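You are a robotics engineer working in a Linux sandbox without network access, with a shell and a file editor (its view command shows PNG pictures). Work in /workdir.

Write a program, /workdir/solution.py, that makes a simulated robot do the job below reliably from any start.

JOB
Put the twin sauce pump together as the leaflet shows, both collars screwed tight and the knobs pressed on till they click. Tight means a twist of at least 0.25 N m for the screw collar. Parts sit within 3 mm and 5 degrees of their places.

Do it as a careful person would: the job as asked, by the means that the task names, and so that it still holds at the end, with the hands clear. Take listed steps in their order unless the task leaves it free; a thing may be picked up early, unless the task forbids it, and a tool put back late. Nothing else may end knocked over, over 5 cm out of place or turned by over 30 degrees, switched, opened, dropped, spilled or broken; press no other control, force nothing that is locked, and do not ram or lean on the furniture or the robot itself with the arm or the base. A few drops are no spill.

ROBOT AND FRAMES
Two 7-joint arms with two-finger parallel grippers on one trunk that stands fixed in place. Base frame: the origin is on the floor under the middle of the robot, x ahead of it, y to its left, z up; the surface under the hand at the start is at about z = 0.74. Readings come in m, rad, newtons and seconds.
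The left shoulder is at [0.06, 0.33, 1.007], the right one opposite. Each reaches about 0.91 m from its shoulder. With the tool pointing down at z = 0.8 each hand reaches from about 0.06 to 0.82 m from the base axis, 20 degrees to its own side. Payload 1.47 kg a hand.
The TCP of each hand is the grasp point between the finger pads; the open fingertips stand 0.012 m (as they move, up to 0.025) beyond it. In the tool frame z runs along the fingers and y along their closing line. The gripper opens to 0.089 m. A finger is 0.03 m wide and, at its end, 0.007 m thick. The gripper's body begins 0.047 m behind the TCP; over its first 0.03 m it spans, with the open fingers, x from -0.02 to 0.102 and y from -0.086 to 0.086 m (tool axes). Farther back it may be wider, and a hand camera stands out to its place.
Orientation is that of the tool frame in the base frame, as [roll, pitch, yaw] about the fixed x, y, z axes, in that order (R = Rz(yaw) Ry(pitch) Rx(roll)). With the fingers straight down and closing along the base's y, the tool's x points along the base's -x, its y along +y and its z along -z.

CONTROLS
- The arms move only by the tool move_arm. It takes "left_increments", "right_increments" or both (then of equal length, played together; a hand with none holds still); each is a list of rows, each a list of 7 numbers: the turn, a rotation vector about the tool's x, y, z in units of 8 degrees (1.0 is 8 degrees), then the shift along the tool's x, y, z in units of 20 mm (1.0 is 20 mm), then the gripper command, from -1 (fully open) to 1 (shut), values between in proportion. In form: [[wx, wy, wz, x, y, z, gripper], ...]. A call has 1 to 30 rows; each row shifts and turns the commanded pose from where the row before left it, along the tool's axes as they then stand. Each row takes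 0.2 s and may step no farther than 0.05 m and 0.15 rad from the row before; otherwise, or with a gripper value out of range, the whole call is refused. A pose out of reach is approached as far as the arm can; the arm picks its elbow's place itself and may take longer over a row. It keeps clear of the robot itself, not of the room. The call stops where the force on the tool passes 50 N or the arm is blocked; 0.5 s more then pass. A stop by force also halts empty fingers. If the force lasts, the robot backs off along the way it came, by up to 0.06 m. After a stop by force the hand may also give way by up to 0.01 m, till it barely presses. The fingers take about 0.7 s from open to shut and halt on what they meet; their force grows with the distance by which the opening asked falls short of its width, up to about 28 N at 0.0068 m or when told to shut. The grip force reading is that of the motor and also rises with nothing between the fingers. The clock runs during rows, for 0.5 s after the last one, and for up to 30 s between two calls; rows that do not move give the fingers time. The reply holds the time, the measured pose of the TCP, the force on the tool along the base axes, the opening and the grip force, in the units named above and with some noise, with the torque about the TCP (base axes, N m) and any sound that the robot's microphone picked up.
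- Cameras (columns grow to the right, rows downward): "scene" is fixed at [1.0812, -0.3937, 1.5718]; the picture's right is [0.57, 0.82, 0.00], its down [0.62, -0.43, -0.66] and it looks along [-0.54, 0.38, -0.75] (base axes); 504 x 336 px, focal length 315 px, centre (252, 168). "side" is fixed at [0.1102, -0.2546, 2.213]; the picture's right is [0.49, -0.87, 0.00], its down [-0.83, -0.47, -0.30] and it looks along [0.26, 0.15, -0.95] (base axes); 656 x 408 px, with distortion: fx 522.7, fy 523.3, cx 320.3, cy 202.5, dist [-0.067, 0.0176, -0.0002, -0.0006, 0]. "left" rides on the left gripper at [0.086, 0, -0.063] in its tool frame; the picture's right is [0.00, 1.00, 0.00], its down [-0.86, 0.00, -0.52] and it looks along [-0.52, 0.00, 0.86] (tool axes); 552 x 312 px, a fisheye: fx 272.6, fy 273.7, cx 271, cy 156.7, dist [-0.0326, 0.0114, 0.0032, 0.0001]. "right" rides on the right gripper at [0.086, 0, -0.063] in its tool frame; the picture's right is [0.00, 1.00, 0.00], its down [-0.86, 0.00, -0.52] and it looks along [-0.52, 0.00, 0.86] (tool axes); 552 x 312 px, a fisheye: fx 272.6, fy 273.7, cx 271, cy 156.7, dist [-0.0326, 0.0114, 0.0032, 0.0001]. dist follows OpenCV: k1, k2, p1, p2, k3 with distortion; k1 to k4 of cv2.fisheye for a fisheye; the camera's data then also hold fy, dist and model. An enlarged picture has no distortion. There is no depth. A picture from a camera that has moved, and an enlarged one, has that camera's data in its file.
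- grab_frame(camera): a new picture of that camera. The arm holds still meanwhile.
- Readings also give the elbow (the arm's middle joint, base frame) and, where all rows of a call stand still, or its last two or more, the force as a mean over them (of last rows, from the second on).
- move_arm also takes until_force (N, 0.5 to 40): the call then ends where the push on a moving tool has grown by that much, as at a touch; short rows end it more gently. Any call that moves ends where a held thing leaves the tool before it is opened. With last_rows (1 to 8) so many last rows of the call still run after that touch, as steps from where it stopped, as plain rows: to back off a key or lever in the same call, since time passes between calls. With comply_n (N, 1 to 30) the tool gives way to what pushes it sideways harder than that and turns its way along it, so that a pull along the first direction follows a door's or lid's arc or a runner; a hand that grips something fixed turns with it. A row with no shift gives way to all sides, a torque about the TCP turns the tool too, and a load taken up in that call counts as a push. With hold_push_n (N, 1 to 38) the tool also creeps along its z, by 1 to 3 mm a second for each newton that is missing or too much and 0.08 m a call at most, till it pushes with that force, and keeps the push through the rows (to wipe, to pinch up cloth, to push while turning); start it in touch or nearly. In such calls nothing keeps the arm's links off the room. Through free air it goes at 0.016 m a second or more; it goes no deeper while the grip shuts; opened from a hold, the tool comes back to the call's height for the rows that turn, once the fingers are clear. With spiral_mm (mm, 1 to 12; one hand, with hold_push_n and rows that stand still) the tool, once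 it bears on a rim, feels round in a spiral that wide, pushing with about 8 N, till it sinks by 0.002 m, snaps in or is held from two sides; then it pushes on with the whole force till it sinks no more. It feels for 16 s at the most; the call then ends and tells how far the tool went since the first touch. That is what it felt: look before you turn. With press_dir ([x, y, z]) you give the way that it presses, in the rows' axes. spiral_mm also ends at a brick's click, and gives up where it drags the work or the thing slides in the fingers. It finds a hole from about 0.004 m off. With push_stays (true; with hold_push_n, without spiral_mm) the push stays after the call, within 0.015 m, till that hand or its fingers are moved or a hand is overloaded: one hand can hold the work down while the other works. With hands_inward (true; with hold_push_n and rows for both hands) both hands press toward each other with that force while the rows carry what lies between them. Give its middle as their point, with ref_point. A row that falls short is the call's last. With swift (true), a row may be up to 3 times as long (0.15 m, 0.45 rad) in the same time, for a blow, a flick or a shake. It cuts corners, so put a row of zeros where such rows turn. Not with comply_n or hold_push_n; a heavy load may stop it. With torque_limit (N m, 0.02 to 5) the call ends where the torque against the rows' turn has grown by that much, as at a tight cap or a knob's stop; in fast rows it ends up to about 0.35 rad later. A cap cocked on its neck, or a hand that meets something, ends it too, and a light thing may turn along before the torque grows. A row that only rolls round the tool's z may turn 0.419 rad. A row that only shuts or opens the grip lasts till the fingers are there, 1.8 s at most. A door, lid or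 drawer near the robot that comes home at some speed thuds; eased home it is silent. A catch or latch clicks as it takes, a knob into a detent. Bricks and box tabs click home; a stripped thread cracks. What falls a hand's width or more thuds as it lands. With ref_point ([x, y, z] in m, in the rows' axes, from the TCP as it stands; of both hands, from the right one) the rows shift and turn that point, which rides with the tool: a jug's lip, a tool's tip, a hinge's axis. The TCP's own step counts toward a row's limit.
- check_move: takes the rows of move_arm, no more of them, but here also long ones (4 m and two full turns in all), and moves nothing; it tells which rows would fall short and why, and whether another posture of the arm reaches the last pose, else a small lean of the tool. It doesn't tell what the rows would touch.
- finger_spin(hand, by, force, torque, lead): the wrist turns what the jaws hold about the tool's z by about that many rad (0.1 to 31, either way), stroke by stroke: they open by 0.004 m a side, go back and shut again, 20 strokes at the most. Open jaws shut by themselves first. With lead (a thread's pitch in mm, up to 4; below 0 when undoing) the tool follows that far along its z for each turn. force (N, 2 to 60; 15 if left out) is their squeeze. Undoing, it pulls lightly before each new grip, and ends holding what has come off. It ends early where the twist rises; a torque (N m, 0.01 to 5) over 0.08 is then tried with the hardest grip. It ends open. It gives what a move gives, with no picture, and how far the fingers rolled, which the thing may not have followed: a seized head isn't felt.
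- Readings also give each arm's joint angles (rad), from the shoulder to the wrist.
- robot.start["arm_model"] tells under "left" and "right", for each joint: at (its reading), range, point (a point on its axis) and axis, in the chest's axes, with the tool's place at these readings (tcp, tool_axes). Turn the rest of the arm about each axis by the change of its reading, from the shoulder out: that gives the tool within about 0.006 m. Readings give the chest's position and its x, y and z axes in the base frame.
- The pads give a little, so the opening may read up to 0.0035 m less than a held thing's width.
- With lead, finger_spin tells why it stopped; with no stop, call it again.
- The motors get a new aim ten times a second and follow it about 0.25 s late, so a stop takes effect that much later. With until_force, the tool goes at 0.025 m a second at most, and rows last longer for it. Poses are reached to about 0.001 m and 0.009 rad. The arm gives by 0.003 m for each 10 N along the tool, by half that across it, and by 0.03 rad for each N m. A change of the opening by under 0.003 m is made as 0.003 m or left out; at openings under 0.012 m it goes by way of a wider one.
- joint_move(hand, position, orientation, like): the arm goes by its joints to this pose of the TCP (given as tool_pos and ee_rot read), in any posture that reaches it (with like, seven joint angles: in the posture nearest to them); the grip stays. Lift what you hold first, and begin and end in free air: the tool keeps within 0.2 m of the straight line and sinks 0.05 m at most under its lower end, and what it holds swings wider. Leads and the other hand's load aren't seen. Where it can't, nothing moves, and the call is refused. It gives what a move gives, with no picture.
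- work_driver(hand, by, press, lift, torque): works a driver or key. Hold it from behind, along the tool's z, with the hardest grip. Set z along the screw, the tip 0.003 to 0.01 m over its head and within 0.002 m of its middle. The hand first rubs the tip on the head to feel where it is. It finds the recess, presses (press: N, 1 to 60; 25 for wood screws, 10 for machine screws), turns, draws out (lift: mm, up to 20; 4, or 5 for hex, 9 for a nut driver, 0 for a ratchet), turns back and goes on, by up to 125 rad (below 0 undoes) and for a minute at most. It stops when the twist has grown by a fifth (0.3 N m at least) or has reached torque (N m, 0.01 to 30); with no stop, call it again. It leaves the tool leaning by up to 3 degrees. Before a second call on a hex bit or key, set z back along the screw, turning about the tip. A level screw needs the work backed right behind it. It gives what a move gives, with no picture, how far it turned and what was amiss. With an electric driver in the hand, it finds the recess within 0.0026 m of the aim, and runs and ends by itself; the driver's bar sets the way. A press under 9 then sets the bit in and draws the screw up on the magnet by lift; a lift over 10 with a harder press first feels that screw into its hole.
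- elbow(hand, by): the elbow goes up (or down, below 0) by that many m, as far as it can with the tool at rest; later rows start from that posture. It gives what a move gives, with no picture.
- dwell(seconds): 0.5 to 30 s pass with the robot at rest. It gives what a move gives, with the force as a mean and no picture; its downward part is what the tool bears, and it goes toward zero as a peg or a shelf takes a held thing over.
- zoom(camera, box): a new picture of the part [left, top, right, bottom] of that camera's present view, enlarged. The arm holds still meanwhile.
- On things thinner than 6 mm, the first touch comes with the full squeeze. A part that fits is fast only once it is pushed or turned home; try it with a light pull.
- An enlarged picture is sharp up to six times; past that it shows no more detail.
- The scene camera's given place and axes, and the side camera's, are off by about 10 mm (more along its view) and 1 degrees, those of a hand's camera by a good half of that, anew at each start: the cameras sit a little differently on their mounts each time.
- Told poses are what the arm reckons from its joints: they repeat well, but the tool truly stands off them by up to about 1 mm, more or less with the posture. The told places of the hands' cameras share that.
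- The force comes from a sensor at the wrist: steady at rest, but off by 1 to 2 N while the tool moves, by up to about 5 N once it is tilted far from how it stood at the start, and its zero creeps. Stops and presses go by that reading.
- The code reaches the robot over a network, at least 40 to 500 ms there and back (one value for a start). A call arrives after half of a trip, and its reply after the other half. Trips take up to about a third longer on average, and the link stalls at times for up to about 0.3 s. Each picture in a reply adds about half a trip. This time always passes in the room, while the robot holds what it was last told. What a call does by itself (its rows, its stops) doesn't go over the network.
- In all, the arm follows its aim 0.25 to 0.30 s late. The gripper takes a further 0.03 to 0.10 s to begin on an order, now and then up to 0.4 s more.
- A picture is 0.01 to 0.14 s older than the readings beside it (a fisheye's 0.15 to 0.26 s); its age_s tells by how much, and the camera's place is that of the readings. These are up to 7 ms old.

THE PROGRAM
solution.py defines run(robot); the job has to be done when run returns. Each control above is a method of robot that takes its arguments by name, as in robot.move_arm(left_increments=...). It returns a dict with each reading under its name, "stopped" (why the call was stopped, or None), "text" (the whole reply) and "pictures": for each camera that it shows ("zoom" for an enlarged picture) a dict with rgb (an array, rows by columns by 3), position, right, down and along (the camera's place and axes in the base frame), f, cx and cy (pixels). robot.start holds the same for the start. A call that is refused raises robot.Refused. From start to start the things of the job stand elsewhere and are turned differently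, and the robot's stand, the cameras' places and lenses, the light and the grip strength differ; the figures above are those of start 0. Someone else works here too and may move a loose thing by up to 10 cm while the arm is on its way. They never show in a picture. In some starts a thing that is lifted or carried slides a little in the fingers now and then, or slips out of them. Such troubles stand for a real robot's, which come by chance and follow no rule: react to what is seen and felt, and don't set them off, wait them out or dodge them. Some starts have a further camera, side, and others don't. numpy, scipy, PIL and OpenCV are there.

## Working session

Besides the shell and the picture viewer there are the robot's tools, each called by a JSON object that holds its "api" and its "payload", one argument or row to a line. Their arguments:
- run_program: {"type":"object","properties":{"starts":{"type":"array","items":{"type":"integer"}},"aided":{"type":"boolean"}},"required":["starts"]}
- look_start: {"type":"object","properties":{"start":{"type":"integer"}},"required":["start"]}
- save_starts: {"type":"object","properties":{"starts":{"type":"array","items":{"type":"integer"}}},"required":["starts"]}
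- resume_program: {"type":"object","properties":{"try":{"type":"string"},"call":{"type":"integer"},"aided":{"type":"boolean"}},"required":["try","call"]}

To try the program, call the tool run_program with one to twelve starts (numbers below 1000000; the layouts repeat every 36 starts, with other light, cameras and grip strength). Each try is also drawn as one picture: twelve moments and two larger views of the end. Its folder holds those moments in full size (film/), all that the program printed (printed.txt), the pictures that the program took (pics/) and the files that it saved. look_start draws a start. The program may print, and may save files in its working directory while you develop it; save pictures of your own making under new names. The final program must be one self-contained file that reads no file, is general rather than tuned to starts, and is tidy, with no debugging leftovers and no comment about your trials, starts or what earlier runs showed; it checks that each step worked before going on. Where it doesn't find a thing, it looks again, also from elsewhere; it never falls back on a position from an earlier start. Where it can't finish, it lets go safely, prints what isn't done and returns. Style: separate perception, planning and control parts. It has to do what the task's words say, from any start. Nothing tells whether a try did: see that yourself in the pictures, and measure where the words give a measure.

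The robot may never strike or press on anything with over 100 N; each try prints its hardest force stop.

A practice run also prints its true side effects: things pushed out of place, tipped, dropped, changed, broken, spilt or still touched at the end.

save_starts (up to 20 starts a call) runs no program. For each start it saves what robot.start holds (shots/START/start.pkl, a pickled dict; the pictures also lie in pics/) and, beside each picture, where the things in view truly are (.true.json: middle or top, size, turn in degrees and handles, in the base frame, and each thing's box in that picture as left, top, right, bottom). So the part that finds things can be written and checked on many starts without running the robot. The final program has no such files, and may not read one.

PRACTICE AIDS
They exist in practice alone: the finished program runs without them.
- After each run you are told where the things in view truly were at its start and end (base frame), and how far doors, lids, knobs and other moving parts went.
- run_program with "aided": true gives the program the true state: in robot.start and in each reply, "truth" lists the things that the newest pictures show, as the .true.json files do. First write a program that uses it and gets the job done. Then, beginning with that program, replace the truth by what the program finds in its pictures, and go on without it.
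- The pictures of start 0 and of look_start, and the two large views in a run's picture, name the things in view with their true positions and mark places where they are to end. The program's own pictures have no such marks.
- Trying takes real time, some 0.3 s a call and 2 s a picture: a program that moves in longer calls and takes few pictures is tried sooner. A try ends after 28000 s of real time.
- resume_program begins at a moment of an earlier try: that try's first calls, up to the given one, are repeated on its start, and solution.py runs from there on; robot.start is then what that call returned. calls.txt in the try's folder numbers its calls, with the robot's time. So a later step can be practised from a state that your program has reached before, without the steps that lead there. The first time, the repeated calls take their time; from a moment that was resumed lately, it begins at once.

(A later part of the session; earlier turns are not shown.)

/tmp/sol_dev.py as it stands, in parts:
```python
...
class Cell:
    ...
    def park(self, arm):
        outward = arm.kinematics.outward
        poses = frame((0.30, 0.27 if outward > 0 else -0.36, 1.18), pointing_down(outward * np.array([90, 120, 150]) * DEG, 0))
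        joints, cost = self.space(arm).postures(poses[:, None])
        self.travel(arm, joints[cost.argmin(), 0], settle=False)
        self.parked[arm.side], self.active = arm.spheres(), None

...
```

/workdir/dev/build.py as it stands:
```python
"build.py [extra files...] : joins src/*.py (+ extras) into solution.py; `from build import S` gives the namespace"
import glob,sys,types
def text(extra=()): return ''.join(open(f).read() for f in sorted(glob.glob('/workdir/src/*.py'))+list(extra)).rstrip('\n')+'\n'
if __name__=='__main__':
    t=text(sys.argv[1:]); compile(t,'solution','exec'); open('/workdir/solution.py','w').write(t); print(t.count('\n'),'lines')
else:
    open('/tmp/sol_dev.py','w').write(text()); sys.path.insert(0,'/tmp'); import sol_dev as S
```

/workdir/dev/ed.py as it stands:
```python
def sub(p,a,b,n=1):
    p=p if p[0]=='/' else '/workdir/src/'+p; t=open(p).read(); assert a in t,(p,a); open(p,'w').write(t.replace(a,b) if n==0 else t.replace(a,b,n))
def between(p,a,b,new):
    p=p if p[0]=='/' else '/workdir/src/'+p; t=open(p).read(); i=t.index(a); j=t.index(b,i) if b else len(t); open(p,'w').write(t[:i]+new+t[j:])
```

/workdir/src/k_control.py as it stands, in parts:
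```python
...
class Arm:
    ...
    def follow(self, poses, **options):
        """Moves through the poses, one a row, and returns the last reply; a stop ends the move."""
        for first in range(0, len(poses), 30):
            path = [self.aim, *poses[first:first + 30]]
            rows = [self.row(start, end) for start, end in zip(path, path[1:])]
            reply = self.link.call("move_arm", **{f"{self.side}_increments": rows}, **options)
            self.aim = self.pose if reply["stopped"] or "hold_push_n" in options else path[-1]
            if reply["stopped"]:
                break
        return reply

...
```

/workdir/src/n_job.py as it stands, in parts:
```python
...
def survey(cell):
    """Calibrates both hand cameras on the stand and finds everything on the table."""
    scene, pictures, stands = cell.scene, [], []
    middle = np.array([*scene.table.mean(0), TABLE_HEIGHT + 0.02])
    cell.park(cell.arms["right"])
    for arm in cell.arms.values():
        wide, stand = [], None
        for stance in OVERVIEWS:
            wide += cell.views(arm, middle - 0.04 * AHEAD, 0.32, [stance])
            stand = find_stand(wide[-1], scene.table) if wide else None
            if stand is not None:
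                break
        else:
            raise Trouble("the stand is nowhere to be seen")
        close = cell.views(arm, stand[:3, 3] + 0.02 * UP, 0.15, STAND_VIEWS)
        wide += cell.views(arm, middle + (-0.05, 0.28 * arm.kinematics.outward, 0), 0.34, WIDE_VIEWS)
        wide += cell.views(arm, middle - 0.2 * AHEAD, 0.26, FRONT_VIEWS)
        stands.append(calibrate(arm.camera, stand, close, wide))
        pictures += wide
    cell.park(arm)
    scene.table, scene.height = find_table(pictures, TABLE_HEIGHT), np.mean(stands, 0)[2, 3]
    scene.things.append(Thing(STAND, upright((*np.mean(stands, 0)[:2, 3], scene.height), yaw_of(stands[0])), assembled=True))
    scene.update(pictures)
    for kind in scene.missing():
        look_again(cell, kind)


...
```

{"api": "run_program", "payload": {
  "starts": [0,1,2,22,9,14],
  "aided": true
}}

```text
start 0: the program ran to its end; ended at 79 s after 37 calls; force stops 0; side effects: none; picture: runs/018_start0/film.png
truly, at the start (base frame, m): pump stand middle [0.576, -0.006, 0.762], turned -88.0 degrees; drip tray middle [0.377, 0.013, 0.749], turned -82.0 degrees; red tub middle [0.592, -0.203, 0.787], turned -93.0 degrees; spout lid middle [0.652, 0.417, 0.756], turned -174.0 degrees; pump barrel middle [0.507, 0.419, 0.794], turned 127.0 degrees; valve ball middle [0.385, 0.211, 0.768], turned -90.0 degrees; spring middle [0.379, 0.467, 0.758], turned -167.0 degrees; plunger middle [0.335, 0.274, 0.777], turned 161.0 degrees; brown tub middle [0.558, 0.19, 0.787], turned -74.0 degrees; spout lid middle [0.638, -0.31, 0.756], turned 89.0 degrees; pump barrel middle [0.753, -0.405, 0.794], turned -5.0 degrees; valve ball middle [0.385, -0.166, 0.768], turned -90.0 degrees; spring middle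 [0.344, -0.126, 0.758], turned -46.0 degrees; plunger middle [0.503, -0.386, 0.777], turned 109.0 degrees; screw collar middle [0.539, 0.287, 0.748], turned -9.0 degrees; push knob middle [0.471, 0.308, 0.749], turned 17.0 degrees
truly, at the end (base frame, m): pump stand middle [0.576, -0.006, 0.762], turned -88.0 degrees; drip tray middle [0.377, 0.013, 0.749], turned -82.0 degrees; red tub middle [0.592, -0.203, 0.787], turned -93.0 degrees; spout lid middle [0.652, 0.417, 0.756], turned -174.0 degrees; pump barrel middle [0.507, 0.419, 0.794], turned 127.0 degrees; valve ball middle [0.385, 0.211, 0.768], turned -90.0 degrees; spring middle [0.379, 0.467, 0.758], turned -167.0 degrees; plunger middle [0.335, 0.274, 0.777], turned 161.0 degrees; brown tub middle [0.558, 0.19, 0.787], turned -74.0 degrees; spout lid middle [0.638, -0.31, 0.756], turned 89.0 degrees; pump barrel middle [0.753, -0.405, 0.794], turned -5.0 degrees; valve ball middle [0.385, -0.166, 0.768], turned -90.0 degrees; spring middle [0.344, -0.126, 0.758], turned -46.0 degrees; plunger middle [0.503, -0.386, 0.777], turned 109.0 degrees; screw collar middle [0.539, 0.287, 0.748], turned -9.0 degrees; push knob middle [0.471, 0.308, 0.749], turned 17.0 degrees
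Not done: the stand is nowhere to be seen

start 1: the program ran to its end; ended at 63 s after 37 calls; force stops 0; side effects: none; picture: runs/018_start1/film.png
truly, at the start (base frame, m): pump stand middle [0.553, -0.01, 0.762], turned -87.0 degrees; drip tray middle [0.372, -0.038, 0.749], turned -84.0 degrees; red tub middle [0.62, -0.25, 0.787], turned -87.0 degrees; spout lid middle [0.678, 0.335, 0.756], turned -70.0 degrees; pump barrel middle [0.394, 0.456, 0.794], turned -12.0 degrees; valve ball middle [0.391, 0.18, 0.768], turned -96.0 degrees; spring middle [0.478, 0.329, 0.758], turned 65.0 degrees; plunger middle [0.347, 0.118, 0.777], turned -5.0 degrees; brown tub middle [0.656, 0.186, 0.787], turned -85.0 degrees; spout lid middle [0.577, -0.445, 0.756], turned -176.0 degrees; pump barrel middle [0.78, -0.333, 0.794], turned 91.0 degrees; valve ball middle [0.392, -0.193, 0.768], turned -90.0 degrees; spring middle [0.339, -0.256, 0.758], turned -122.0 degrees; plunger middle [0.448, -0.426, 0.777], turned 135.0 degrees; screw collar middle [0.487, 0.181, 0.748], turned -83.0 degrees; push knob middle [0.57, 0.165, 0.749], turned 152.0 degrees
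truly, at the end (base frame, m): pump stand middle [0.553, -0.01, 0.762], turned -87.0 degrees; drip tray middle [0.372, -0.038, 0.749], turned -84.0 degrees; red tub middle [0.62, -0.25, 0.787], turned -87.0 degrees; spout lid middle [0.678, 0.335, 0.756], turned -70.0 degrees; pump barrel middle [0.394, 0.456, 0.794], turned -12.0 degrees; valve ball middle [0.391, 0.18, 0.768], turned -96.0 degrees; spring middle [0.478, 0.329, 0.758], turned 65.0 degrees; plunger middle [0.347, 0.118, 0.777], turned -5.0 degrees; brown tub middle [0.656, 0.186, 0.787], turned -85.0 degrees; spout lid middle [0.577, -0.445, 0.756], turned -176.0 degrees; pump barrel middle [0.78, -0.333, 0.794], turned 91.0 degrees; valve ball middle [0.392, -0.193, 0.768], turned -90.0 degrees; spring middle [0.339, -0.256, 0.758], turned -122.0 degrees; plunger middle [0.448, -0.426, 0.777], turned 135.0 degrees; screw collar middle [0.487, 0.181, 0.748], turned -83.0 degrees; push knob middle [0.57, 0.165, 0.749], turned 152.0 degrees
Not done: the stand is nowhere to be seen

start 2: the program ran to its end; ended at 60 s after 37 calls; force stops 0; side effects: none; picture: runs/018_start2/film.png
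truly, at the start (base frame, m): pump stand middle [0.613, -0.005, 0.762], turned -89.0 degrees; drip tray middle [0.435, -0.029, 0.749], turned -77.0 degrees; red tub middle [0.708, -0.25, 0.787], turned -123.0 degrees; spout lid middle [0.622, 0.384, 0.756], turned 0.0 degrees; pump barrel middle [0.503, 0.275, 0.794], turned 23.0 degrees; valve ball middle [0.435, 0.161, 0.768], turned -90.0 degrees; spring middle [0.388, 0.151, 0.758], turned -5.0 degrees; plunger middle [0.511, 0.394, 0.777], turned -103.0 degrees; brown tub middle [0.7, 0.219, 0.787], turned -76.0 degrees; spout lid middle [0.69, -0.411, 0.756], turned -160.0 degrees; pump barrel middle [0.603, -0.216, 0.794], turned 49.0 degrees; valve ball middle [0.4, -0.23, 0.768], turned -88.0 degrees; spring middle [0.473, -0.428, 0.758], turned -36.0 degrees; plunger middle [0.461, -0.335, 0.777], turned 180.0 degrees; screw collar middle [0.517, 0.199, 0.748], turned 42.0 degrees; push knob middle [0.44, 0.392, 0.749], turned -94.0 degrees
truly, at the end (base frame, m): pump stand middle [0.613, -0.005, 0.762], turned -89.0 degrees; drip tray middle [0.435, -0.029, 0.749], turned -77.0 degrees; red tub middle [0.708, -0.25, 0.787], turned -123.0 degrees; spout lid middle [0.622, 0.384, 0.756], turned 0.0 degrees; pump barrel middle [0.503, 0.275, 0.794], turned 23.0 degrees; valve ball middle [0.435, 0.161, 0.768], turned -90.0 degrees; spring middle [0.388, 0.151, 0.758], turned -5.0 degrees; plunger middle [0.511, 0.394, 0.777], turned -103.0 degrees; brown tub middle [0.7, 0.219, 0.787], turned -76.0 degrees; spout lid middle [0.69, -0.411, 0.756], turned -160.0 degrees; pump barrel middle [0.603, -0.216, 0.794], turned 49.0 degrees; valve ball middle [0.4, -0.23, 0.768], turned -88.0 degrees; spring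 middle [0.473, -0.428, 0.758], turned -36.0 degrees; plunger middle [0.461, -0.335, 0.777], turned 180.0 degrees; screw collar middle [0.517, 0.199, 0.748], turned 42.0 degrees; push knob middle [0.44, 0.392, 0.749], turned -94.0 degrees
Not done: the stand is nowhere to be seen

start 22: the program ran to its end; ended at 65 s after 37 calls; force stops 0; side effects: none; picture: runs/018_start22/film.png
truly, at the start (base frame, m): pump stand middle [0.7, 0.014, 0.762], turned -92.0 degrees; drip tray middle [0.509, 0.002, 0.749], turned -73.0 degrees; red tub middle [0.752, -0.193, 0.787], turned -162.0 degrees; spout lid middle [0.755, 0.393, 0.756], turned -49.0 degrees; pump barrel middle [0.462, 0.484, 0.794], turned -119.0 degrees; valve ball middle [0.481, 0.209, 0.768], turned -92.0 degrees; spring middle [0.463, 0.153, 0.758], turned -92.0 degrees; plunger middle [0.64, 0.354, 0.777], turned -101.0 degrees; brown tub middle [0.682, 0.241, 0.787], turned -17.0 degrees; spout lid middle [0.674, -0.322, 0.756], turned -92.0 degrees; pump barrel middle [0.834, -0.351, 0.794], turned 11.0 degrees; valve ball middle [0.479, -0.141, 0.768], turned -98.0 degrees; spring middle [0.56, -0.461, 0.758], turned 58.0 degrees; plunger middle [0.616, -0.225, 0.777], turned 20.0 degrees; screw collar middle [0.561, 0.22, 0.748], turned -178.0 degrees; push knob middle [0.563, 0.426, 0.749], turned -24.0 degrees
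truly, at the end (base frame, m): pump stand middle [0.7, 0.014, 0.762], turned -92.0 degrees; drip tray middle [0.509, 0.002, 0.749], turned -73.0 degrees; red tub middle [0.752, -0.193, 0.787], turned -162.0 degrees; spout lid middle [0.755, 0.393, 0.756], turned -49.0 degrees; pump barrel middle [0.462, 0.484, 0.794], turned -119.0 degrees; valve ball middle [0.481, 0.209, 0.768], turned -92.0 degrees; spring middle [0.463, 0.153, 0.758], turned -92.0 degrees; plunger middle [0.64, 0.354, 0.777], turned -101.0 degrees; brown tub middle [0.682, 0.241, 0.787], turned -17.0 degrees; spout lid middle [0.674, -0.322, 0.756], turned -92.0 degrees; pump barrel middle [0.834, -0.351, 0.794], turned 11.0 degrees; valve ball middle [0.479, -0.141, 0.768], turned -98.0 degrees; spring middle [0.56, -0.461, 0.758], turned 58.0 degrees; plunger middle [0.616, -0.225, 0.777], turned 20.0 degrees; screw collar middle [0.561, 0.22, 0.748], turned -178.0 degrees; push knob middle [0.563, 0.426, 0.749], turned -24.0 degrees
Not done: the stand is nowhere to be seen

start 9: the program ran to its end; ended at 74 s after 37 calls; force stops 0; side effects: none; picture: runs/018_start9/film.png
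truly, at the start (base frame, m): pump stand middle [0.656, 0.049, 0.762], turned -88.0 degrees; drip tray middle [0.493, 0.026, 0.749], turned -90.0 degrees; red tub middle [0.692, -0.19, 0.787], turned 88.0 degrees; spout lid middle [0.799, 0.467, 0.756], turned -159.0 degrees; pump barrel middle [0.459, 0.356, 0.794], turned 32.0 degrees; valve ball middle [0.501, 0.274, 0.768], turned -86.0 degrees; spring middle [0.427, 0.02, 0.758], turned 103.0 degrees; plunger middle [0.521, 0.215, 0.777], turned 103.0 degrees; brown tub middle [0.638, 0.471, 0.787], turned 61.0 degrees; spout lid middle [0.761, -0.382, 0.756], turned -24.0 degrees; pump barrel middle [0.587, -0.375, 0.794], turned 41.0 degrees; valve ball middle [0.468, -0.136, 0.768], turned -86.0 degrees; spring middle [0.616, -0.457, 0.758], turned -41.0 degrees; plunger middle [0.567, -0.141, 0.777], turned 167.0 degrees; screw collar middle [0.76, 0.244, 0.748], turned -5.0 degrees; push knob middle [0.58, 0.331, 0.749], turned -28.0 degrees
truly, at the end (base frame, m): pump stand middle [0.656, 0.049, 0.762], turned -88.0 degrees; drip tray middle [0.493, 0.026, 0.749], turned -90.0 degrees; red tub middle [0.692, -0.19, 0.787], turned 88.0 degrees; spout lid middle [0.799, 0.467, 0.756], turned -159.0 degrees; pump barrel middle [0.459, 0.356, 0.794], turned 32.0 degrees; valve ball middle [0.501, 0.274, 0.768], turned -86.0 degrees; spring middle [0.427, 0.02, 0.758], turned 103.0 degrees; plunger middle [0.521, 0.215, 0.777], turned 103.0 degrees; brown tub middle [0.638, 0.471, 0.787], turned 61.0 degrees; spout lid middle [0.761, -0.382, 0.756], turned -24.0 degrees; pump barrel middle [0.587, -0.375, 0.794], turned 41.0 degrees; valve ball middle [0.468, -0.136, 0.768], turned -86.0 degrees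; spring middle [0.616, -0.457, 0.758], turned -41.0 degrees; plunger middle [0.567, -0.141, 0.777], turned 167.0 degrees; screw collar middle [0.76, 0.244, 0.748], turned -5.0 degrees; push knob middle [0.58, 0.331, 0.749], turned -28.0 degrees
Not done: the stand is nowhere to be seen

start 14: the program ran to its end; ended at 65 s after 37 calls; force stops 0; side effects: none; picture: runs/018_start14/film.png
truly, at the start (base frame, m): pump stand middle [0.62, 0.038, 0.762], turned -176.0 degrees; drip tray middle [0.44, -0.027, 0.749], turned -90.0 degrees; red tub middle [0.691, -0.284, 0.787], turned 15.0 degrees; spout lid middle [0.69, 0.413, 0.756], turned -173.0 degrees; pump barrel middle [0.58, 0.223, 0.794], turned -144.0 degrees; valve ball middle [0.404, 0.146, 0.768], turned -91.0 degrees; spring middle [0.409, 0.099, 0.758], turned -21.0 degrees; plunger middle [0.486, 0.227, 0.777], turned -132.0 degrees; brown tub middle [0.814, 0.256, 0.787], turned -176.0 degrees; spout lid middle [0.718, -0.459, 0.756], turned -16.0 degrees; pump barrel middle [0.54, -0.448, 0.794], turned 24.0 degrees; valve ball middle [0.418, -0.261, 0.768], turned -75.0 degrees; spring middle [0.525, -0.31, 0.758], turned 86.0 degrees; plunger middle [0.457, -0.169, 0.777], turned 146.0 degrees; screw collar middle [0.557, 0.314, 0.748], turned 128.0 degrees; push knob middle [0.46, 0.408, 0.749], turned 180.0 degrees
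truly, at the end (base frame, m): pump stand middle [0.62, 0.038, 0.762], turned -176.0 degrees; drip tray middle [0.44, -0.027, 0.749], turned -90.0 degrees; red tub middle [0.691, -0.284, 0.787], turned 15.0 degrees; spout lid middle [0.69, 0.413, 0.756], turned -173.0 degrees; pump barrel middle [0.58, 0.223, 0.794], turned -144.0 degrees; valve ball middle [0.404, 0.146, 0.768], turned -91.0 degrees; spring middle [0.409, 0.099, 0.758], turned -21.0 degrees; plunger middle [0.486, 0.227, 0.777], turned -132.0 degrees; brown tub middle [0.814, 0.256, 0.787], turned -176.0 degrees; spout lid middle [0.718, -0.459, 0.756], turned -16.0 degrees; pump barrel middle [0.54, -0.448, 0.794], turned 24.0 degrees; valve ball middle [0.418, -0.261, 0.768], turned -75.0 degrees; spring middle [0.525, -0.31, 0.758], turned 86.0 degrees; plunger middle [0.457, -0.169, 0.777], turned 146.0 degrees; screw collar middle [0.557, 0.314, 0.748], turned 128.0 degrees; push knob middle [0.46, 0.408, 0.749], turned 180.0 degrees
Not done: the stand is nowhere to be seen
```

```bash
cd /workdir/dev; tail -3 ../runs/018_start0/calls.txt | cut -c1-200; python3 - <<'EOF'
from ed import *
sub('n_job.py','''    cell.park(cell.arms["right"])
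''','''    for side in ("right", "left"):
        cell.park(cell.arms[side])
''')
EOF
python3 build.py log.py
```

```text
35 76.3 s joint_move
36 77.8 s dwell
37 78.3 s zoom
1683 lines
```

{"api": "run_program", "payload": {
  "starts": [1,2,22],
  "aided": true
}}

```text
start 1: the program ran to its end; ended at 1056 s after 562 calls; force stops 0; side effects: none; picture: runs/019_start1/film.png
truly, at the start (base frame, m): pump stand middle [0.553, -0.01, 0.762], turned -87.0 degrees; drip tray middle [0.372, -0.038, 0.749], turned -84.0 degrees; red tub middle [0.62, -0.25, 0.787], turned -87.0 degrees; spout lid middle [0.678, 0.335, 0.756], turned -70.0 degrees; pump barrel middle [0.394, 0.456, 0.794], turned -12.0 degrees; valve ball middle [0.391, 0.18, 0.768], turned -96.0 degrees; spring middle [0.478, 0.329, 0.758], turned 65.0 degrees; plunger middle [0.347, 0.118, 0.777], turned -5.0 degrees; brown tub middle [0.656, 0.186, 0.787], turned -85.0 degrees; spout lid middle [0.577, -0.445, 0.756], turned -176.0 degrees; pump barrel middle [0.78, -0.333, 0.794], turned 91.0 degrees; valve ball middle [0.392, -0.193, 0.768], turned -90.0 degrees; spring middle [0.339, -0.256, 0.758], turned -122.0 degrees; plunger middle [0.448, -0.426, 0.777], turned 135.0 degrees; screw collar middle [0.487, 0.181, 0.748], turned -83.0 degrees; push knob middle [0.57, 0.165, 0.749], turned 152.0 degrees
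truly, at the end (base frame, m): pump stand middle [0.553, -0.01, 0.762], turned -87.0 degrees; drip tray middle [0.49, -0.015, 0.761], turned 93.0 degrees; red tub middle [0.593, 0.053, 0.799], turned 3.0 degrees; spout lid middle [0.561, 0.052, 0.857], turned -87.0 degrees; pump barrel middle [0.593, 0.054, 0.823], turned -179.0 degrees; valve ball middle [0.6, -0.07, 0.812], turned 103.0 degrees; spring middle [0.594, 0.055, 0.839], turned 14.0 degrees; plunger middle [0.594, 0.055, 0.894], turned -93.0 degrees; brown tub middle [0.599, -0.069, 0.799], turned 93.0 degrees; spout lid middle [0.568, -0.072, 0.857], turned -87.0 degrees; pump barrel middle [0.6, -0.07, 0.823], turned 157.0 degrees; valve ball middle [0.593, 0.055, 0.812], turned -87.0 degrees; spring middle [0.6, -0.07, 0.839], turned -179.0 degrees; plunger middle [0.6, -0.07, 0.894], turned 89.0 degrees; screw collar middle [0.594, 0.054, 0.871], turned -129.0 degrees; push knob middle [0.568, 0.164, 0.749], turned 152.0 degrees
stroke 0.0 0.001 [-0.4  0.5  0.4] [600.  -69.2 894.5] 0.0491
stroke 2.62 0.034 [-0.6  3.4  0.1] [599.7 -69.6 894.2] 0.0497
stroke 5.24 0.042 [-0.3  3.6  1.5] [599.7 -70.5 895.8] 0.0497
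stroke 7.85 0.031 [-0.2  2.6  1.8] [599.8 -71.5 897.9] 0.0491
stroke 10.47 -0.004 [-0.2  0.1 -0.9] [597.6 -69.2 899. ] 0.0489
rest 0.006
stroke 0.0 0.011 [-0.8 -0.3  0.3] [591.8  51.4 893.8] 0.0499
stroke 2.62 0.044 [-1.7 -1.   0.1] [592.3  52.7 893.3] 0.0499
stroke 5.24 0.025 [-2.1 -0.8  0.1] [593.5  53.7 894. ] 0.0499
stroke 7.85 0.036 [-2.9 -2.2 -0.1] [593.6  54.2 895.6] 0.0499
stroke 10.47 -0.004 [ 0.3  0.1 -0.1] [594.3  53.8 896.7] 0.0499
rest -0.034
Trouble: the knob does not click
Trouble: the knob does not click
Trouble: the knob does not click
Trouble: the knob does not click
Not done: the knob does not click

start 2: the program ran to its end; ended at 1000 s after 555 calls; force stops 0; side effects: none; picture: runs/019_start2/film.png
truly, at the start (base frame, m): pump stand middle [0.613, -0.005, 0.762], turned -89.0 degrees; drip tray middle [0.435, -0.029, 0.749], turned -77.0 degrees; red tub middle [0.708, -0.25, 0.787], turned -123.0 degrees; spout lid middle [0.622, 0.384, 0.756], turned 0.0 degrees; pump barrel middle [0.503, 0.275, 0.794], turned 23.0 degrees; valve ball middle [0.435, 0.161, 0.768], turned -90.0 degrees; spring middle [0.388, 0.151, 0.758], turned -5.0 degrees; plunger middle [0.511, 0.394, 0.777], turned -103.0 degrees; brown tub middle [0.7, 0.219, 0.787], turned -76.0 degrees; spout lid middle [0.69, -0.411, 0.756], turned -160.0 degrees; pump barrel middle [0.603, -0.216, 0.794], turned 49.0 degrees; valve ball middle [0.4, -0.23, 0.768], turned -88.0 degrees; spring middle [0.473, -0.428, 0.758], turned -36.0 degrees; plunger middle [0.461, -0.335, 0.777], turned 180.0 degrees; screw collar middle [0.517, 0.199, 0.748], turned 42.0 degrees; push knob middle [0.44, 0.392, 0.749], turned -94.0 degrees
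truly, at the end (base frame, m): pump stand middle [0.613, -0.005, 0.762], turned -89.0 degrees; drip tray middle [0.55, -0.006, 0.761], turned 91.0 degrees; red tub middle [0.655, 0.056, 0.799], turned -89.0 degrees; spout lid middle [0.623, 0.056, 0.857], turned -89.0 degrees; pump barrel middle [0.656, 0.056, 0.823], turned -93.0 degrees; valve ball middle [0.658, -0.062, 0.812], turned -68.0 degrees; spring middle [0.656, 0.056, 0.839], turned -52.0 degrees; plunger middle [0.656, 0.056, 0.894], turned -161.0 degrees; brown tub middle [0.657, -0.062, 0.799], turned -179.0 degrees; spout lid middle [0.624, -0.062, 0.857], turned -90.0 degrees; pump barrel middle [0.657, -0.062, 0.823], turned -35.0 degrees; valve ball middle [0.655, 0.056, 0.812], turned -19.0 degrees; spring middle [0.657, -0.061, 0.839], turned -101.0 degrees; plunger middle [0.658, -0.062, 0.894], turned 131.0 degrees; screw collar middle [0.656, 0.057, 0.871], turned -55.0 degrees; push knob middle [0.44, 0.392, 0.749], turned -94.0 degrees
stroke 0.0 -0.001 [-3.4  0.1  5. ] [656.3  55.5 896.7] 0.0499
stroke 2.62 0.012 [-4.   1.7  5.3] [656.5  56.1 893.5] 0.0499
stroke 5.24 -0.002 [-6.   0.4  5.4] [657.2  53.9 891.2] 0.0499
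stroke 7.85 0.024 [-7.   0.7  5.6] [657.4  53.4 889.8] 0.0499
stroke 10.47 -0.052 [-0.5  0.   1.4] [658.   53.1 888.7] 0.0499
rest -0.041
stroke 0.0 0.071 [ 1.4 -0.8  0.7] [655.7 -64.  895.9] 0.0493
stroke 2.62 0.047 [ 1.7 -0.2 -0.1] [655.2 -62.5 895.6] 0.0493
stroke 5.24 0.074 [ 2.6 -0.6  1.7] [654.6 -62.  896.4] 0.0495
stroke 7.85 0.054 [4.  0.5 1.4] [653.8 -61.5 897.7] 0.0499
stroke 10.47 0.008 [ 1.  -0.3 -0.7] [654.2 -62.7 898.6] 0.0495
rest 0.039
Trouble: the knob does not click
Trouble: the knob does not click
Trouble: the knob does not click
Trouble: the knob does not click
Not done: the knob does not click

start 22: the program ran to its end; ended at 555 s after 288 calls; force stops 0; side effects: none; picture: runs/019_start22/film.png
truly, at the start (base frame, m): pump stand middle [0.7, 0.014, 0.762], turned -92.0 degrees; drip tray middle [0.509, 0.002, 0.749], turned -73.0 degrees; red tub middle [0.752, -0.193, 0.787], turned -162.0 degrees; spout lid middle [0.755, 0.393, 0.756], turned -49.0 degrees; pump barrel middle [0.462, 0.484, 0.794], turned -119.0 degrees; valve ball middle [0.481, 0.209, 0.768], turned -92.0 degrees; spring middle [0.463, 0.153, 0.758], turned -92.0 degrees; plunger middle [0.64, 0.354, 0.777], turned -101.0 degrees; brown tub middle [0.682, 0.241, 0.787], turned -17.0 degrees; spout lid middle [0.674, -0.322, 0.756], turned -92.0 degrees; pump barrel middle [0.834, -0.351, 0.794], turned 11.0 degrees; valve ball middle [0.479, -0.141, 0.768], turned -98.0 degrees; spring middle [0.56, -0.461, 0.758], turned 58.0 degrees; plunger middle [0.616, -0.225, 0.777], turned 20.0 degrees; screw collar middle [0.561, 0.22, 0.748], turned -178.0 degrees; push knob middle [0.563, 0.426, 0.749], turned -24.0 degrees
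truly, at the end (base frame, m): pump stand middle [0.7, 0.014, 0.762], turned -92.0 degrees; drip tray middle [0.636, 0.015, 0.761], turned 88.0 degrees; red tub middle [0.744, 0.073, 0.799], turned 179.0 degrees; spout lid middle [0.712, 0.073, 0.857], turned -91.0 degrees; pump barrel middle [0.745, 0.072, 0.823], turned 98.0 degrees; valve ball middle [0.742, -0.049, 0.812], turned -172.0 degrees; spring middle [0.463, 0.153, 0.758], turned -92.0 degrees; plunger middle [0.64, 0.354, 0.777], turned -101.0 degrees; brown tub middle [0.741, -0.048, 0.799], turned -91.0 degrees; spout lid middle [0.709, -0.048, 0.857], turned -91.0 degrees; pump barrel middle [0.742, -0.048, 0.823], turned 53.0 degrees; valve ball middle [0.745, 0.072, 0.812], turned -151.0 degrees; spring middle [0.56, -0.461, 0.758], turned 58.0 degrees; plunger middle [0.616, -0.225, 0.777], turned 20.0 degrees; screw collar middle [0.561, 0.22, 0.748], turned -178.0 degrees; push knob middle [0.563, 0.426, 0.749], turned -24.0 degrees
Trouble: the barrel is not where it was
Trouble: the barrel is not where it was
Trouble: the barrel is not where it was
Trouble: the barrel is not where it was
Not done: the barrel is not where it was
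```

```bash
cd /workdir; cut -c1-175 runs/019_start1/dev.txt | sed 's/, /,/g; s/move_arm //; s/ hand)//' | awk '!/update/' | sed -n '1,200p' | grep -v "^\[[0-9]*\] PRINT stroke" | awk 'NR>2' | grep -n "" | sed -n '18,140p' | cut -d: -f2-
```

```text
[132] held brown tub d[-0.3,0.9,0.2] r[-0.3,0.1,-0.1] sup 0.92
[135]    left STOP row 20 (left: touch [] ([557.7,-71.3,844.7],[-0.2,0.0,0.9],[-0.01,0.0,0.0],2.9)
[135] insert True d[0.6,0.0,-0.1] r[0.0,-0.2,-0.1] F [-0.2,0.0,0.9] sway [0.0,0.0]
[138] seated brown tub d[0.5,-0.8,0.1] r[-0.4,-0.1,-0.7] sup 0.73 col 0.98
[138] PLAN lid left lean 0 cost 0.0/0.0 open 60/60 lift 0.14/0.05 clock 282.6
[141] confirm red tub True d[-1.5,-0.4,0.0] r[0.0,0.0,0.0] sup 0.83 col 0.98
[145] confirm lid True d[-0.4,-0.5,0.0] r[0.0,0.0,0.3] sup 0.74 col 0.95
[152] held lid d[0.7,0.1,-0.8] r[0.1,0.3,0.2] sup 0.77
[155]    left STOP row 11 (left: touch [] ([591.9,50.9,875.7],[-0.1,0.2,0.7],[0.05,-0.01,0.01],42.1)
[155] insert True d[0.5,-0.3,-0.3] r[-0.1,-0.1,-0.0] F [-0.1,0.2,0.7] sway [0.0,0.0]
[158] seated lid d[0.6,-0.7,-0.1] r[0.1,0.4,-0.0] sup 0.81 col 0.98
[158] PLAN lid right lean 0 cost 0.0/0.0 open 60/60 lift 0.14/0.05 clock 314.1
[162] confirm brown tub True d[1.7,0.3,0.0] r[0.0,0.0,0.0] sup 0.66 col 0.90
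[166] confirm lid True d[0.6,1.1,0.0] r[0.0,0.0,0.0] sup 0.71 col 0.87
[173] held lid d[1.0,0.3,-1.8] r[0.1,0.3,0.3] sup 0.73
[176]    right STOP row 11 (right: touch [] ([599.5,-69.0,876.5],[0.0,0.0,0.6],[-0.07,-0.03,-0.01],42.1)
[176] insert True d[0.7,0.3,1.6] r[0.1,-0.2,0.1] F [0.0,0.0,0.6] sway [0.0,0.0]
[179] seated lid d[-0.7,0.0,0.5] r[0.3,0.1,0.1] sup 0.82 col 0.95
[179] PLAN barrel right lean 20 cost 0.0/0.0 open 55/55 lift 0.14/0.14 clock 347.6
[182] confirm lid True d[0.1,-0.6,0.0] r[0.0,0.0,0.1] sup 0.85 col 0.92
[186] confirm barrel True d[-1.0,0.2,0.0] r[0.0,0.0,0.0] sup 0.84 col 1.00
[193] held barrel d[0.7,-0.0,-0.8] r[0.1,0.0,0.0] sup 0.88
[196] insert True d[0.2,-0.5,-0.7] r[-0.1,0.1,-0.0] F [0.4,-0.1,-0.5] sway [0.0,0.0]
[197]   TRUTH new pump barrel [598.0,-70.0,823.0] 156.0 [38.0,36.0,108.0]
[199] seated barrel d[-0.1,-0.4,0.5] r[0.0,0.1,0.0] sup 0.90 col 1.00
[202] PLAN barrel left lean -10 cost 0.2/0.0 open 55/55 lift 0.14/0.14 clock 389.6
[206] confirm lid True d[0.2,0.2,0.0] r[0.0,0.0,0.1] sup 0.77 col 0.95
[210] confirm barrel True d[0.9,0.4,0.0] r[0.0,0.0,0.0] sup 0.90 col 1.00
[217] held barrel d[-1.8,-0.3,-0.3] r[0.3,0.0,-0.0] sup 0.93
[220] insert True d[0.9,-0.4,0.4] r[0.0,-0.3,0.0] F [0.0,0.1,0.0] sway [0.0,0.0]
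[221]   TRUTH new pump barrel [593.0,51.0,823.0] -179.0 [38.0,36.0,108.0]
[223] seated barrel d[0.1,-0.0,-0.2] r[0.0,0.2,0.0] sup 0.95 col 1.00
[226] PLAN ball right lean 0 cost 0.0/0.0 open 34/34 lift 0.09/0.05 clock 437.1
[230] confirm barrel True d[2.0,-0.3,0.0] r[0.0,0.0,0.0] sup 0.97 col 1.00
[234] confirm ball True d[0.6,0.8,0.0] r[0.0,0.0,-0.0] sup 0.97 col 0.88
[241] held ball d[0.0,-0.1,-0.1] r[-0.0,-0.0,0.0] sup 1.00
[244] insert True d[-0.2,0.2,-0.2] r[-0.0,0.1,0.1] F [0.1,-0.1,0.4] sway [0.0,0.0]
[245]   TRUTH new valve ball [594.0,51.0,812.0] -86.0 [16.0,16.0,16.0]
[249] PLAN ball right lean 0 cost 0.0/0.0 open 34/34 lift 0.09/0.05 clock 474.4
[252] confirm barrel True d[0.5,-0.5,0.0] r[0.0,0.0,-0.0] sup 0.99 col 1.00
[256] confirm ball True d[2.2,0.8,0.0] r[0.0,0.0,0.0] sup 1.00 col 0.78
[263] held ball d[0.2,0.1,-0.6] r[0.0,-0.0,-0.0] sup 1.00
[266] insert True d[0.0,0.3,0.0] r[-0.0,-0.2,0.2] F [0.2,0.1,-0.2] sway [0.0,0.0]
[267]   TRUTH new valve ball [598.0,-69.0,812.0] 99.0 [16.0,16.0,16.0]
[271] PLAN spring left lean 0 cost 0.0/0.0 open 39/39 lift 0.11/0.07 clock 509.9
[275] confirm barrel True d[-1.6,0.3,0.0] r[0.0,0.0,0.0] sup 0.96 col 1.00
[279] confirm spring True d[0.3,1.0,0.0] r[0.0,0.0,0.0] sup 0.89 col 0.67
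[286] held spring d[-1.6,-0.0,0.9] r[0.4,0.4,0.0] sup 0.83
[289] insert True d[-0.0,0.1,0.0] r[-0.0,-0.1,0.3] F [0.0,0.1,0.2] sway [0.0,0.0]
[294] PLAN spring right lean 10 cost 0.0/0.0 open 39/39 lift 0.11/0.07 clock 548.7
[298] confirm barrel True d[-0.0,-0.1,0.0] r[0.0,0.0,-0.0] sup 0.92 col 1.00
[302] confirm spring True d[1.6,0.6,0.0] r[0.0,0.0,0.0] sup 0.82 col 0.83
[309] held spring d[-0.4,-0.1,0.8] r[0.2,0.1,0.0] sup 0.87
[312] insert True d[0.0,0.4,-0.5] r[0.3,-0.0,0.1] F [0.4,0.0,0.2] sway [0.0,0.0]
[317] PLAN plunger right lean 0 cost 0.0/0.0 open 30/30 lift 0.11/0.07 clock 585.6
[320] confirm barrel True d[-0.1,0.2,0.0] r[0.0,0.0,-0.0] sup 0.95 col 1.00
[324] confirm plunger True d[1.3,0.1,0.0] r[0.0,0.0,0.0] sup 0.85 col 0.80
[331] held plunger d[-0.0,-0.0,-0.3] r[0.3,-0.0,0.0] sup 0.79
[334] insert True d[0.5,0.2,0.1] r[-0.2,0.0,-0.2] F [0.1,-0.1,0.2] sway [0.0,0.0]
[337] seated plunger d[-0.2,0.3,0.5] r[0.1,0.1,-0.0] sup 0.95 col 0.75
[337] PLAN plunger left lean 0 cost 0.0/0.0 open 30/30 lift 0.11/0.07 clock 618.7
[341] confirm barrel True d[-0.1,-0.2,0.0] r[0.0,0.0,0.0] sup 0.91 col 1.00
[345] confirm plunger True d[0.7,0.3,0.0] r[0.0,0.0,0.0] sup 0.85 col 0.85
[352] held plunger d[-0.4,0.2,-0.1] r[0.0,0.0,0.0] sup 0.84
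[355] insert True d[-0.2,0.3,-0.1] r[0.0,0.0,-0.2] F [0.1,0.2,-0.3] sway [0.0,0.0]
[358] seated plunger d[-1.0,0.3,-0.0] r[-0.0,0.2,-0.0] sup 0.76 col 0.75
[358] PLAN collar right lean 0 cost 0.0/0.0 open 68/68 lift 0.05/0.11 clock 660.6
[362] confirm lid True d[-0.2,-0.0,0.0] r[0.0,0.0,-0.2] sup 0.76 col 1.00
[362] confirm plunger True d[0.1,-0.6,0.0] r[0.0,0.0,0.0] sup 0.94 col 0.75
[366] confirm collar True d[1.6,0.5,0.0] r[0.0,0.0,0.0] sup 0.82 col 1.00
[374] held collar d[0.9,0.3,-2.0] r[0.1,0.6,-0.0] sup 0.96
[377]    right STOP row 27 (right: touch [] ([599.6,-71.4,900.6],[-0.5,0.3,0.8],[-0.03,-0.07,0.01],49.1)
[379]    right STOP row 7 (right: touch [] ([599.3,-71.4,900.4],[0.3,-0.1,0.6],[0.05,0.02,-0.01],49.1)
[381]    right STOP row 11 (right: touch [] ([597.3,-70.6,895.4],[0.2,-0.2,1.0],[0.16,0.03,0.02],49.1)
[381] insert True d[-1.2,0.1,1.8] r[-0.3,-0.1,-0.0] F [0.2,-0.2,1.0] sway [0.5,-1.1]
[394]   TRUTH new valve ball [600.0,-72.0,814.0] 101.0 [16.0,16.0,16.0]
[394]   TRUTH new pump barrel [600.0,-73.0,825.0] 157.0 [38.0,36.0,108.0]
[398]    right STOP row 27 (right: the torque grew by the amount asked [] ([597.6,-69.2,899.0],[-0.2,0.1,-0.9],[0.01,-0.01,0.0],48.9)
[399] PRINT rest 0.006
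[399] screwed [597.8,-69.3,898.9] [0.1,0.1,-1.3] [0.04,0.05,0.01]
[402] seated collar d[2.8,-0.9,2.1] r[-0.5,-1.0,0.0] sup 0.91 col 0.44
[402] PLAN collar left lean 0 cost 0.0/0.0 open 68/68 lift 0.05/0.11 clock 770.8
[406] confirm lid True d[-0.1,0.1,0.0] r[0.0,0.0,-0.0] sup 0.71 col 0.87
[406] confirm plunger True d[0.4,0.0,0.0] r[0.0,0.0,-0.0] sup 0.77 col 0.75
[411] confirm collar True d[0.8,0.2,0.0] r[0.0,0.0,0.0] sup 0.93 col 0.59
[419] held collar d[1.3,0.2,-1.2] r[0.0,0.8,-0.0] sup 0.90
[422]    left STOP row 30 (left: touch [] ([593.0,49.4,895.0],[0.1,0.2,0.5],[-0.04,0.04,0.0],49.9)
[422] insert True d[0.4,-0.2,0.5] r[-0.1,0.1,-0.0] F [0.1,0.2,0.5] sway [0.0,0.0]
[435]   TRUTH new pump barrel [594.0,55.0,824.0] -179.0 [38.0,36.0,108.0]
[439]   TRUTH new valve ball [594.0,55.0,812.0] -86.0 [16.0,16.0,16.0]
[439]    left STOP row 28 (left: the torque grew by the amount asked [] ([594.3,53.8,896.7],[0.3,0.1,-0.1],[-0.1,-0.05,0.01],49.9)
[440] PRINT rest -0.034
[440] screwed [593.7,52.8,896.7] [0.6,0.6,0.0] [-0.03,-0.04,-0.02]
[443] seated collar d[0.5,2.3,1.6] r[-0.8,-0.8,0.0] sup 0.92 col 0.97
[443] PLAN knob left lean 0 cost 0.0/0.0 open 52/52 lift 0.05/0.05 clock 875.0
[446] confirm plunger True d[-0.4,3.0,0.0] r[0.0,0.0,0.0] sup 0.75 col 0.80
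[451] confirm knob True d[0.8,0.2,0.0] r[0.0,0.0,0.0] sup 0.84 col 1.00
[459] held knob d[-1.1,0.1,0.4] r[-0.0,-0.9,-0.0] sup 0.82
[462] insert True d[0.2,-0.4,-1.1] r[-0.3,-0.1,0.3] F [-0.5,0.2,1.7] sway [0.0,0.0]
[463] PRINT Trouble: the knob does not click
[468] held knob d[0.1,0.1,0.2] r[0.2,-0.0,0.0] sup 0.91
[470]    left STOP row 19 (left: touch [] ([569.3,163.5,767.6],[-0.4,0.5,0.1],[-0.08,-0.08,0.0],34.1)
[472] PLAN knob left lean 0 cost 0.0/0.0 open 52/52 lift 0.05/0.05 clock 921.5
[476] confirm plunger True d[0.4,0.0,0.0] r[0.0,0.0,0.0] sup 0.72 col 0.65
[481] confirm knob True d[-0.8,-0.0,0.0] r[0.0,0.0,0.0] sup 0.87 col 1.00
[489] held knob d[-0.9,0.3,0.5] r[0.1,-0.7,0.0] sup 0.82
[492] insert True d[-0.0,-0.2,-1.4] r[0.0,-0.0,0.0] F [-0.2,0.6,2.5] sway [0.0,0.0]
[493] PRINT Trouble: the knob does not click
[498] held knob d[-0.0,-0.3,0.1] r[0.2,-0.1,0.0] sup 0.88
[500]    left STOP row 19 (left: touch [] ([569.0,163.2,767.6],[-0.4,0.5,-0.1],[-0.09,-0.08,0.0],34.1)
[502] PLAN knob left lean 0 cost 0.0/0.0 open 52/52 lift 0.05/0.05 clock 970.4
[506] confirm plunger True d[0.2,-0.2,0.0] r[0.0,0.0,0.0] sup 0.68 col 0.75
[511] confirm knob True d[0.1,-0.2,0.0] r[0.0,0.0,0.0] sup 0.87 col 1.00
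[519] held knob d[-1.2,-0.1,0.1] r[0.1,-0.8,0.0] sup 0.83
[522] insert True d[0.1,-0.1,-1.3] r[-0.2,0.2,0.2] F [-0.3,0.2,1.8] sway [0.0,0.0]
[523] PRINT Trouble: the knob does not click
[528] held knob d[0.3,0.4,0.0] r[0.1,0.0,-0.0] sup 0.88
[530]    left STOP row 17 (left: touch [] ([568.5,163.1,766.8],[-0.5,0.7,0.6],[-0.11,-0.08,0.0],34.1)
[532] PLAN knob left lean 0 cost 0.0/0.0 open 52/52 lift 0.05/0.05 clock 1013.0
[536] confirm plunger True d[0.2,0.1,0.0] r[0.0,0.0,0.0] sup 0.69 col 0.55
[541] confirm knob True d[-0.5,-0.1,0.0] r[0.0,0.0,0.0] sup 0.86 col 1.00
[549] held knob d[-1.4,0.2,-0.3] r[0.1,-0.9,0.0] sup 0.84
[552] insert True d[-0.3,-0.1,-1.0] r[0.0,-0.1,0.2] F [-0.2,0.2,2.5] sway [0.0,0.0]
```

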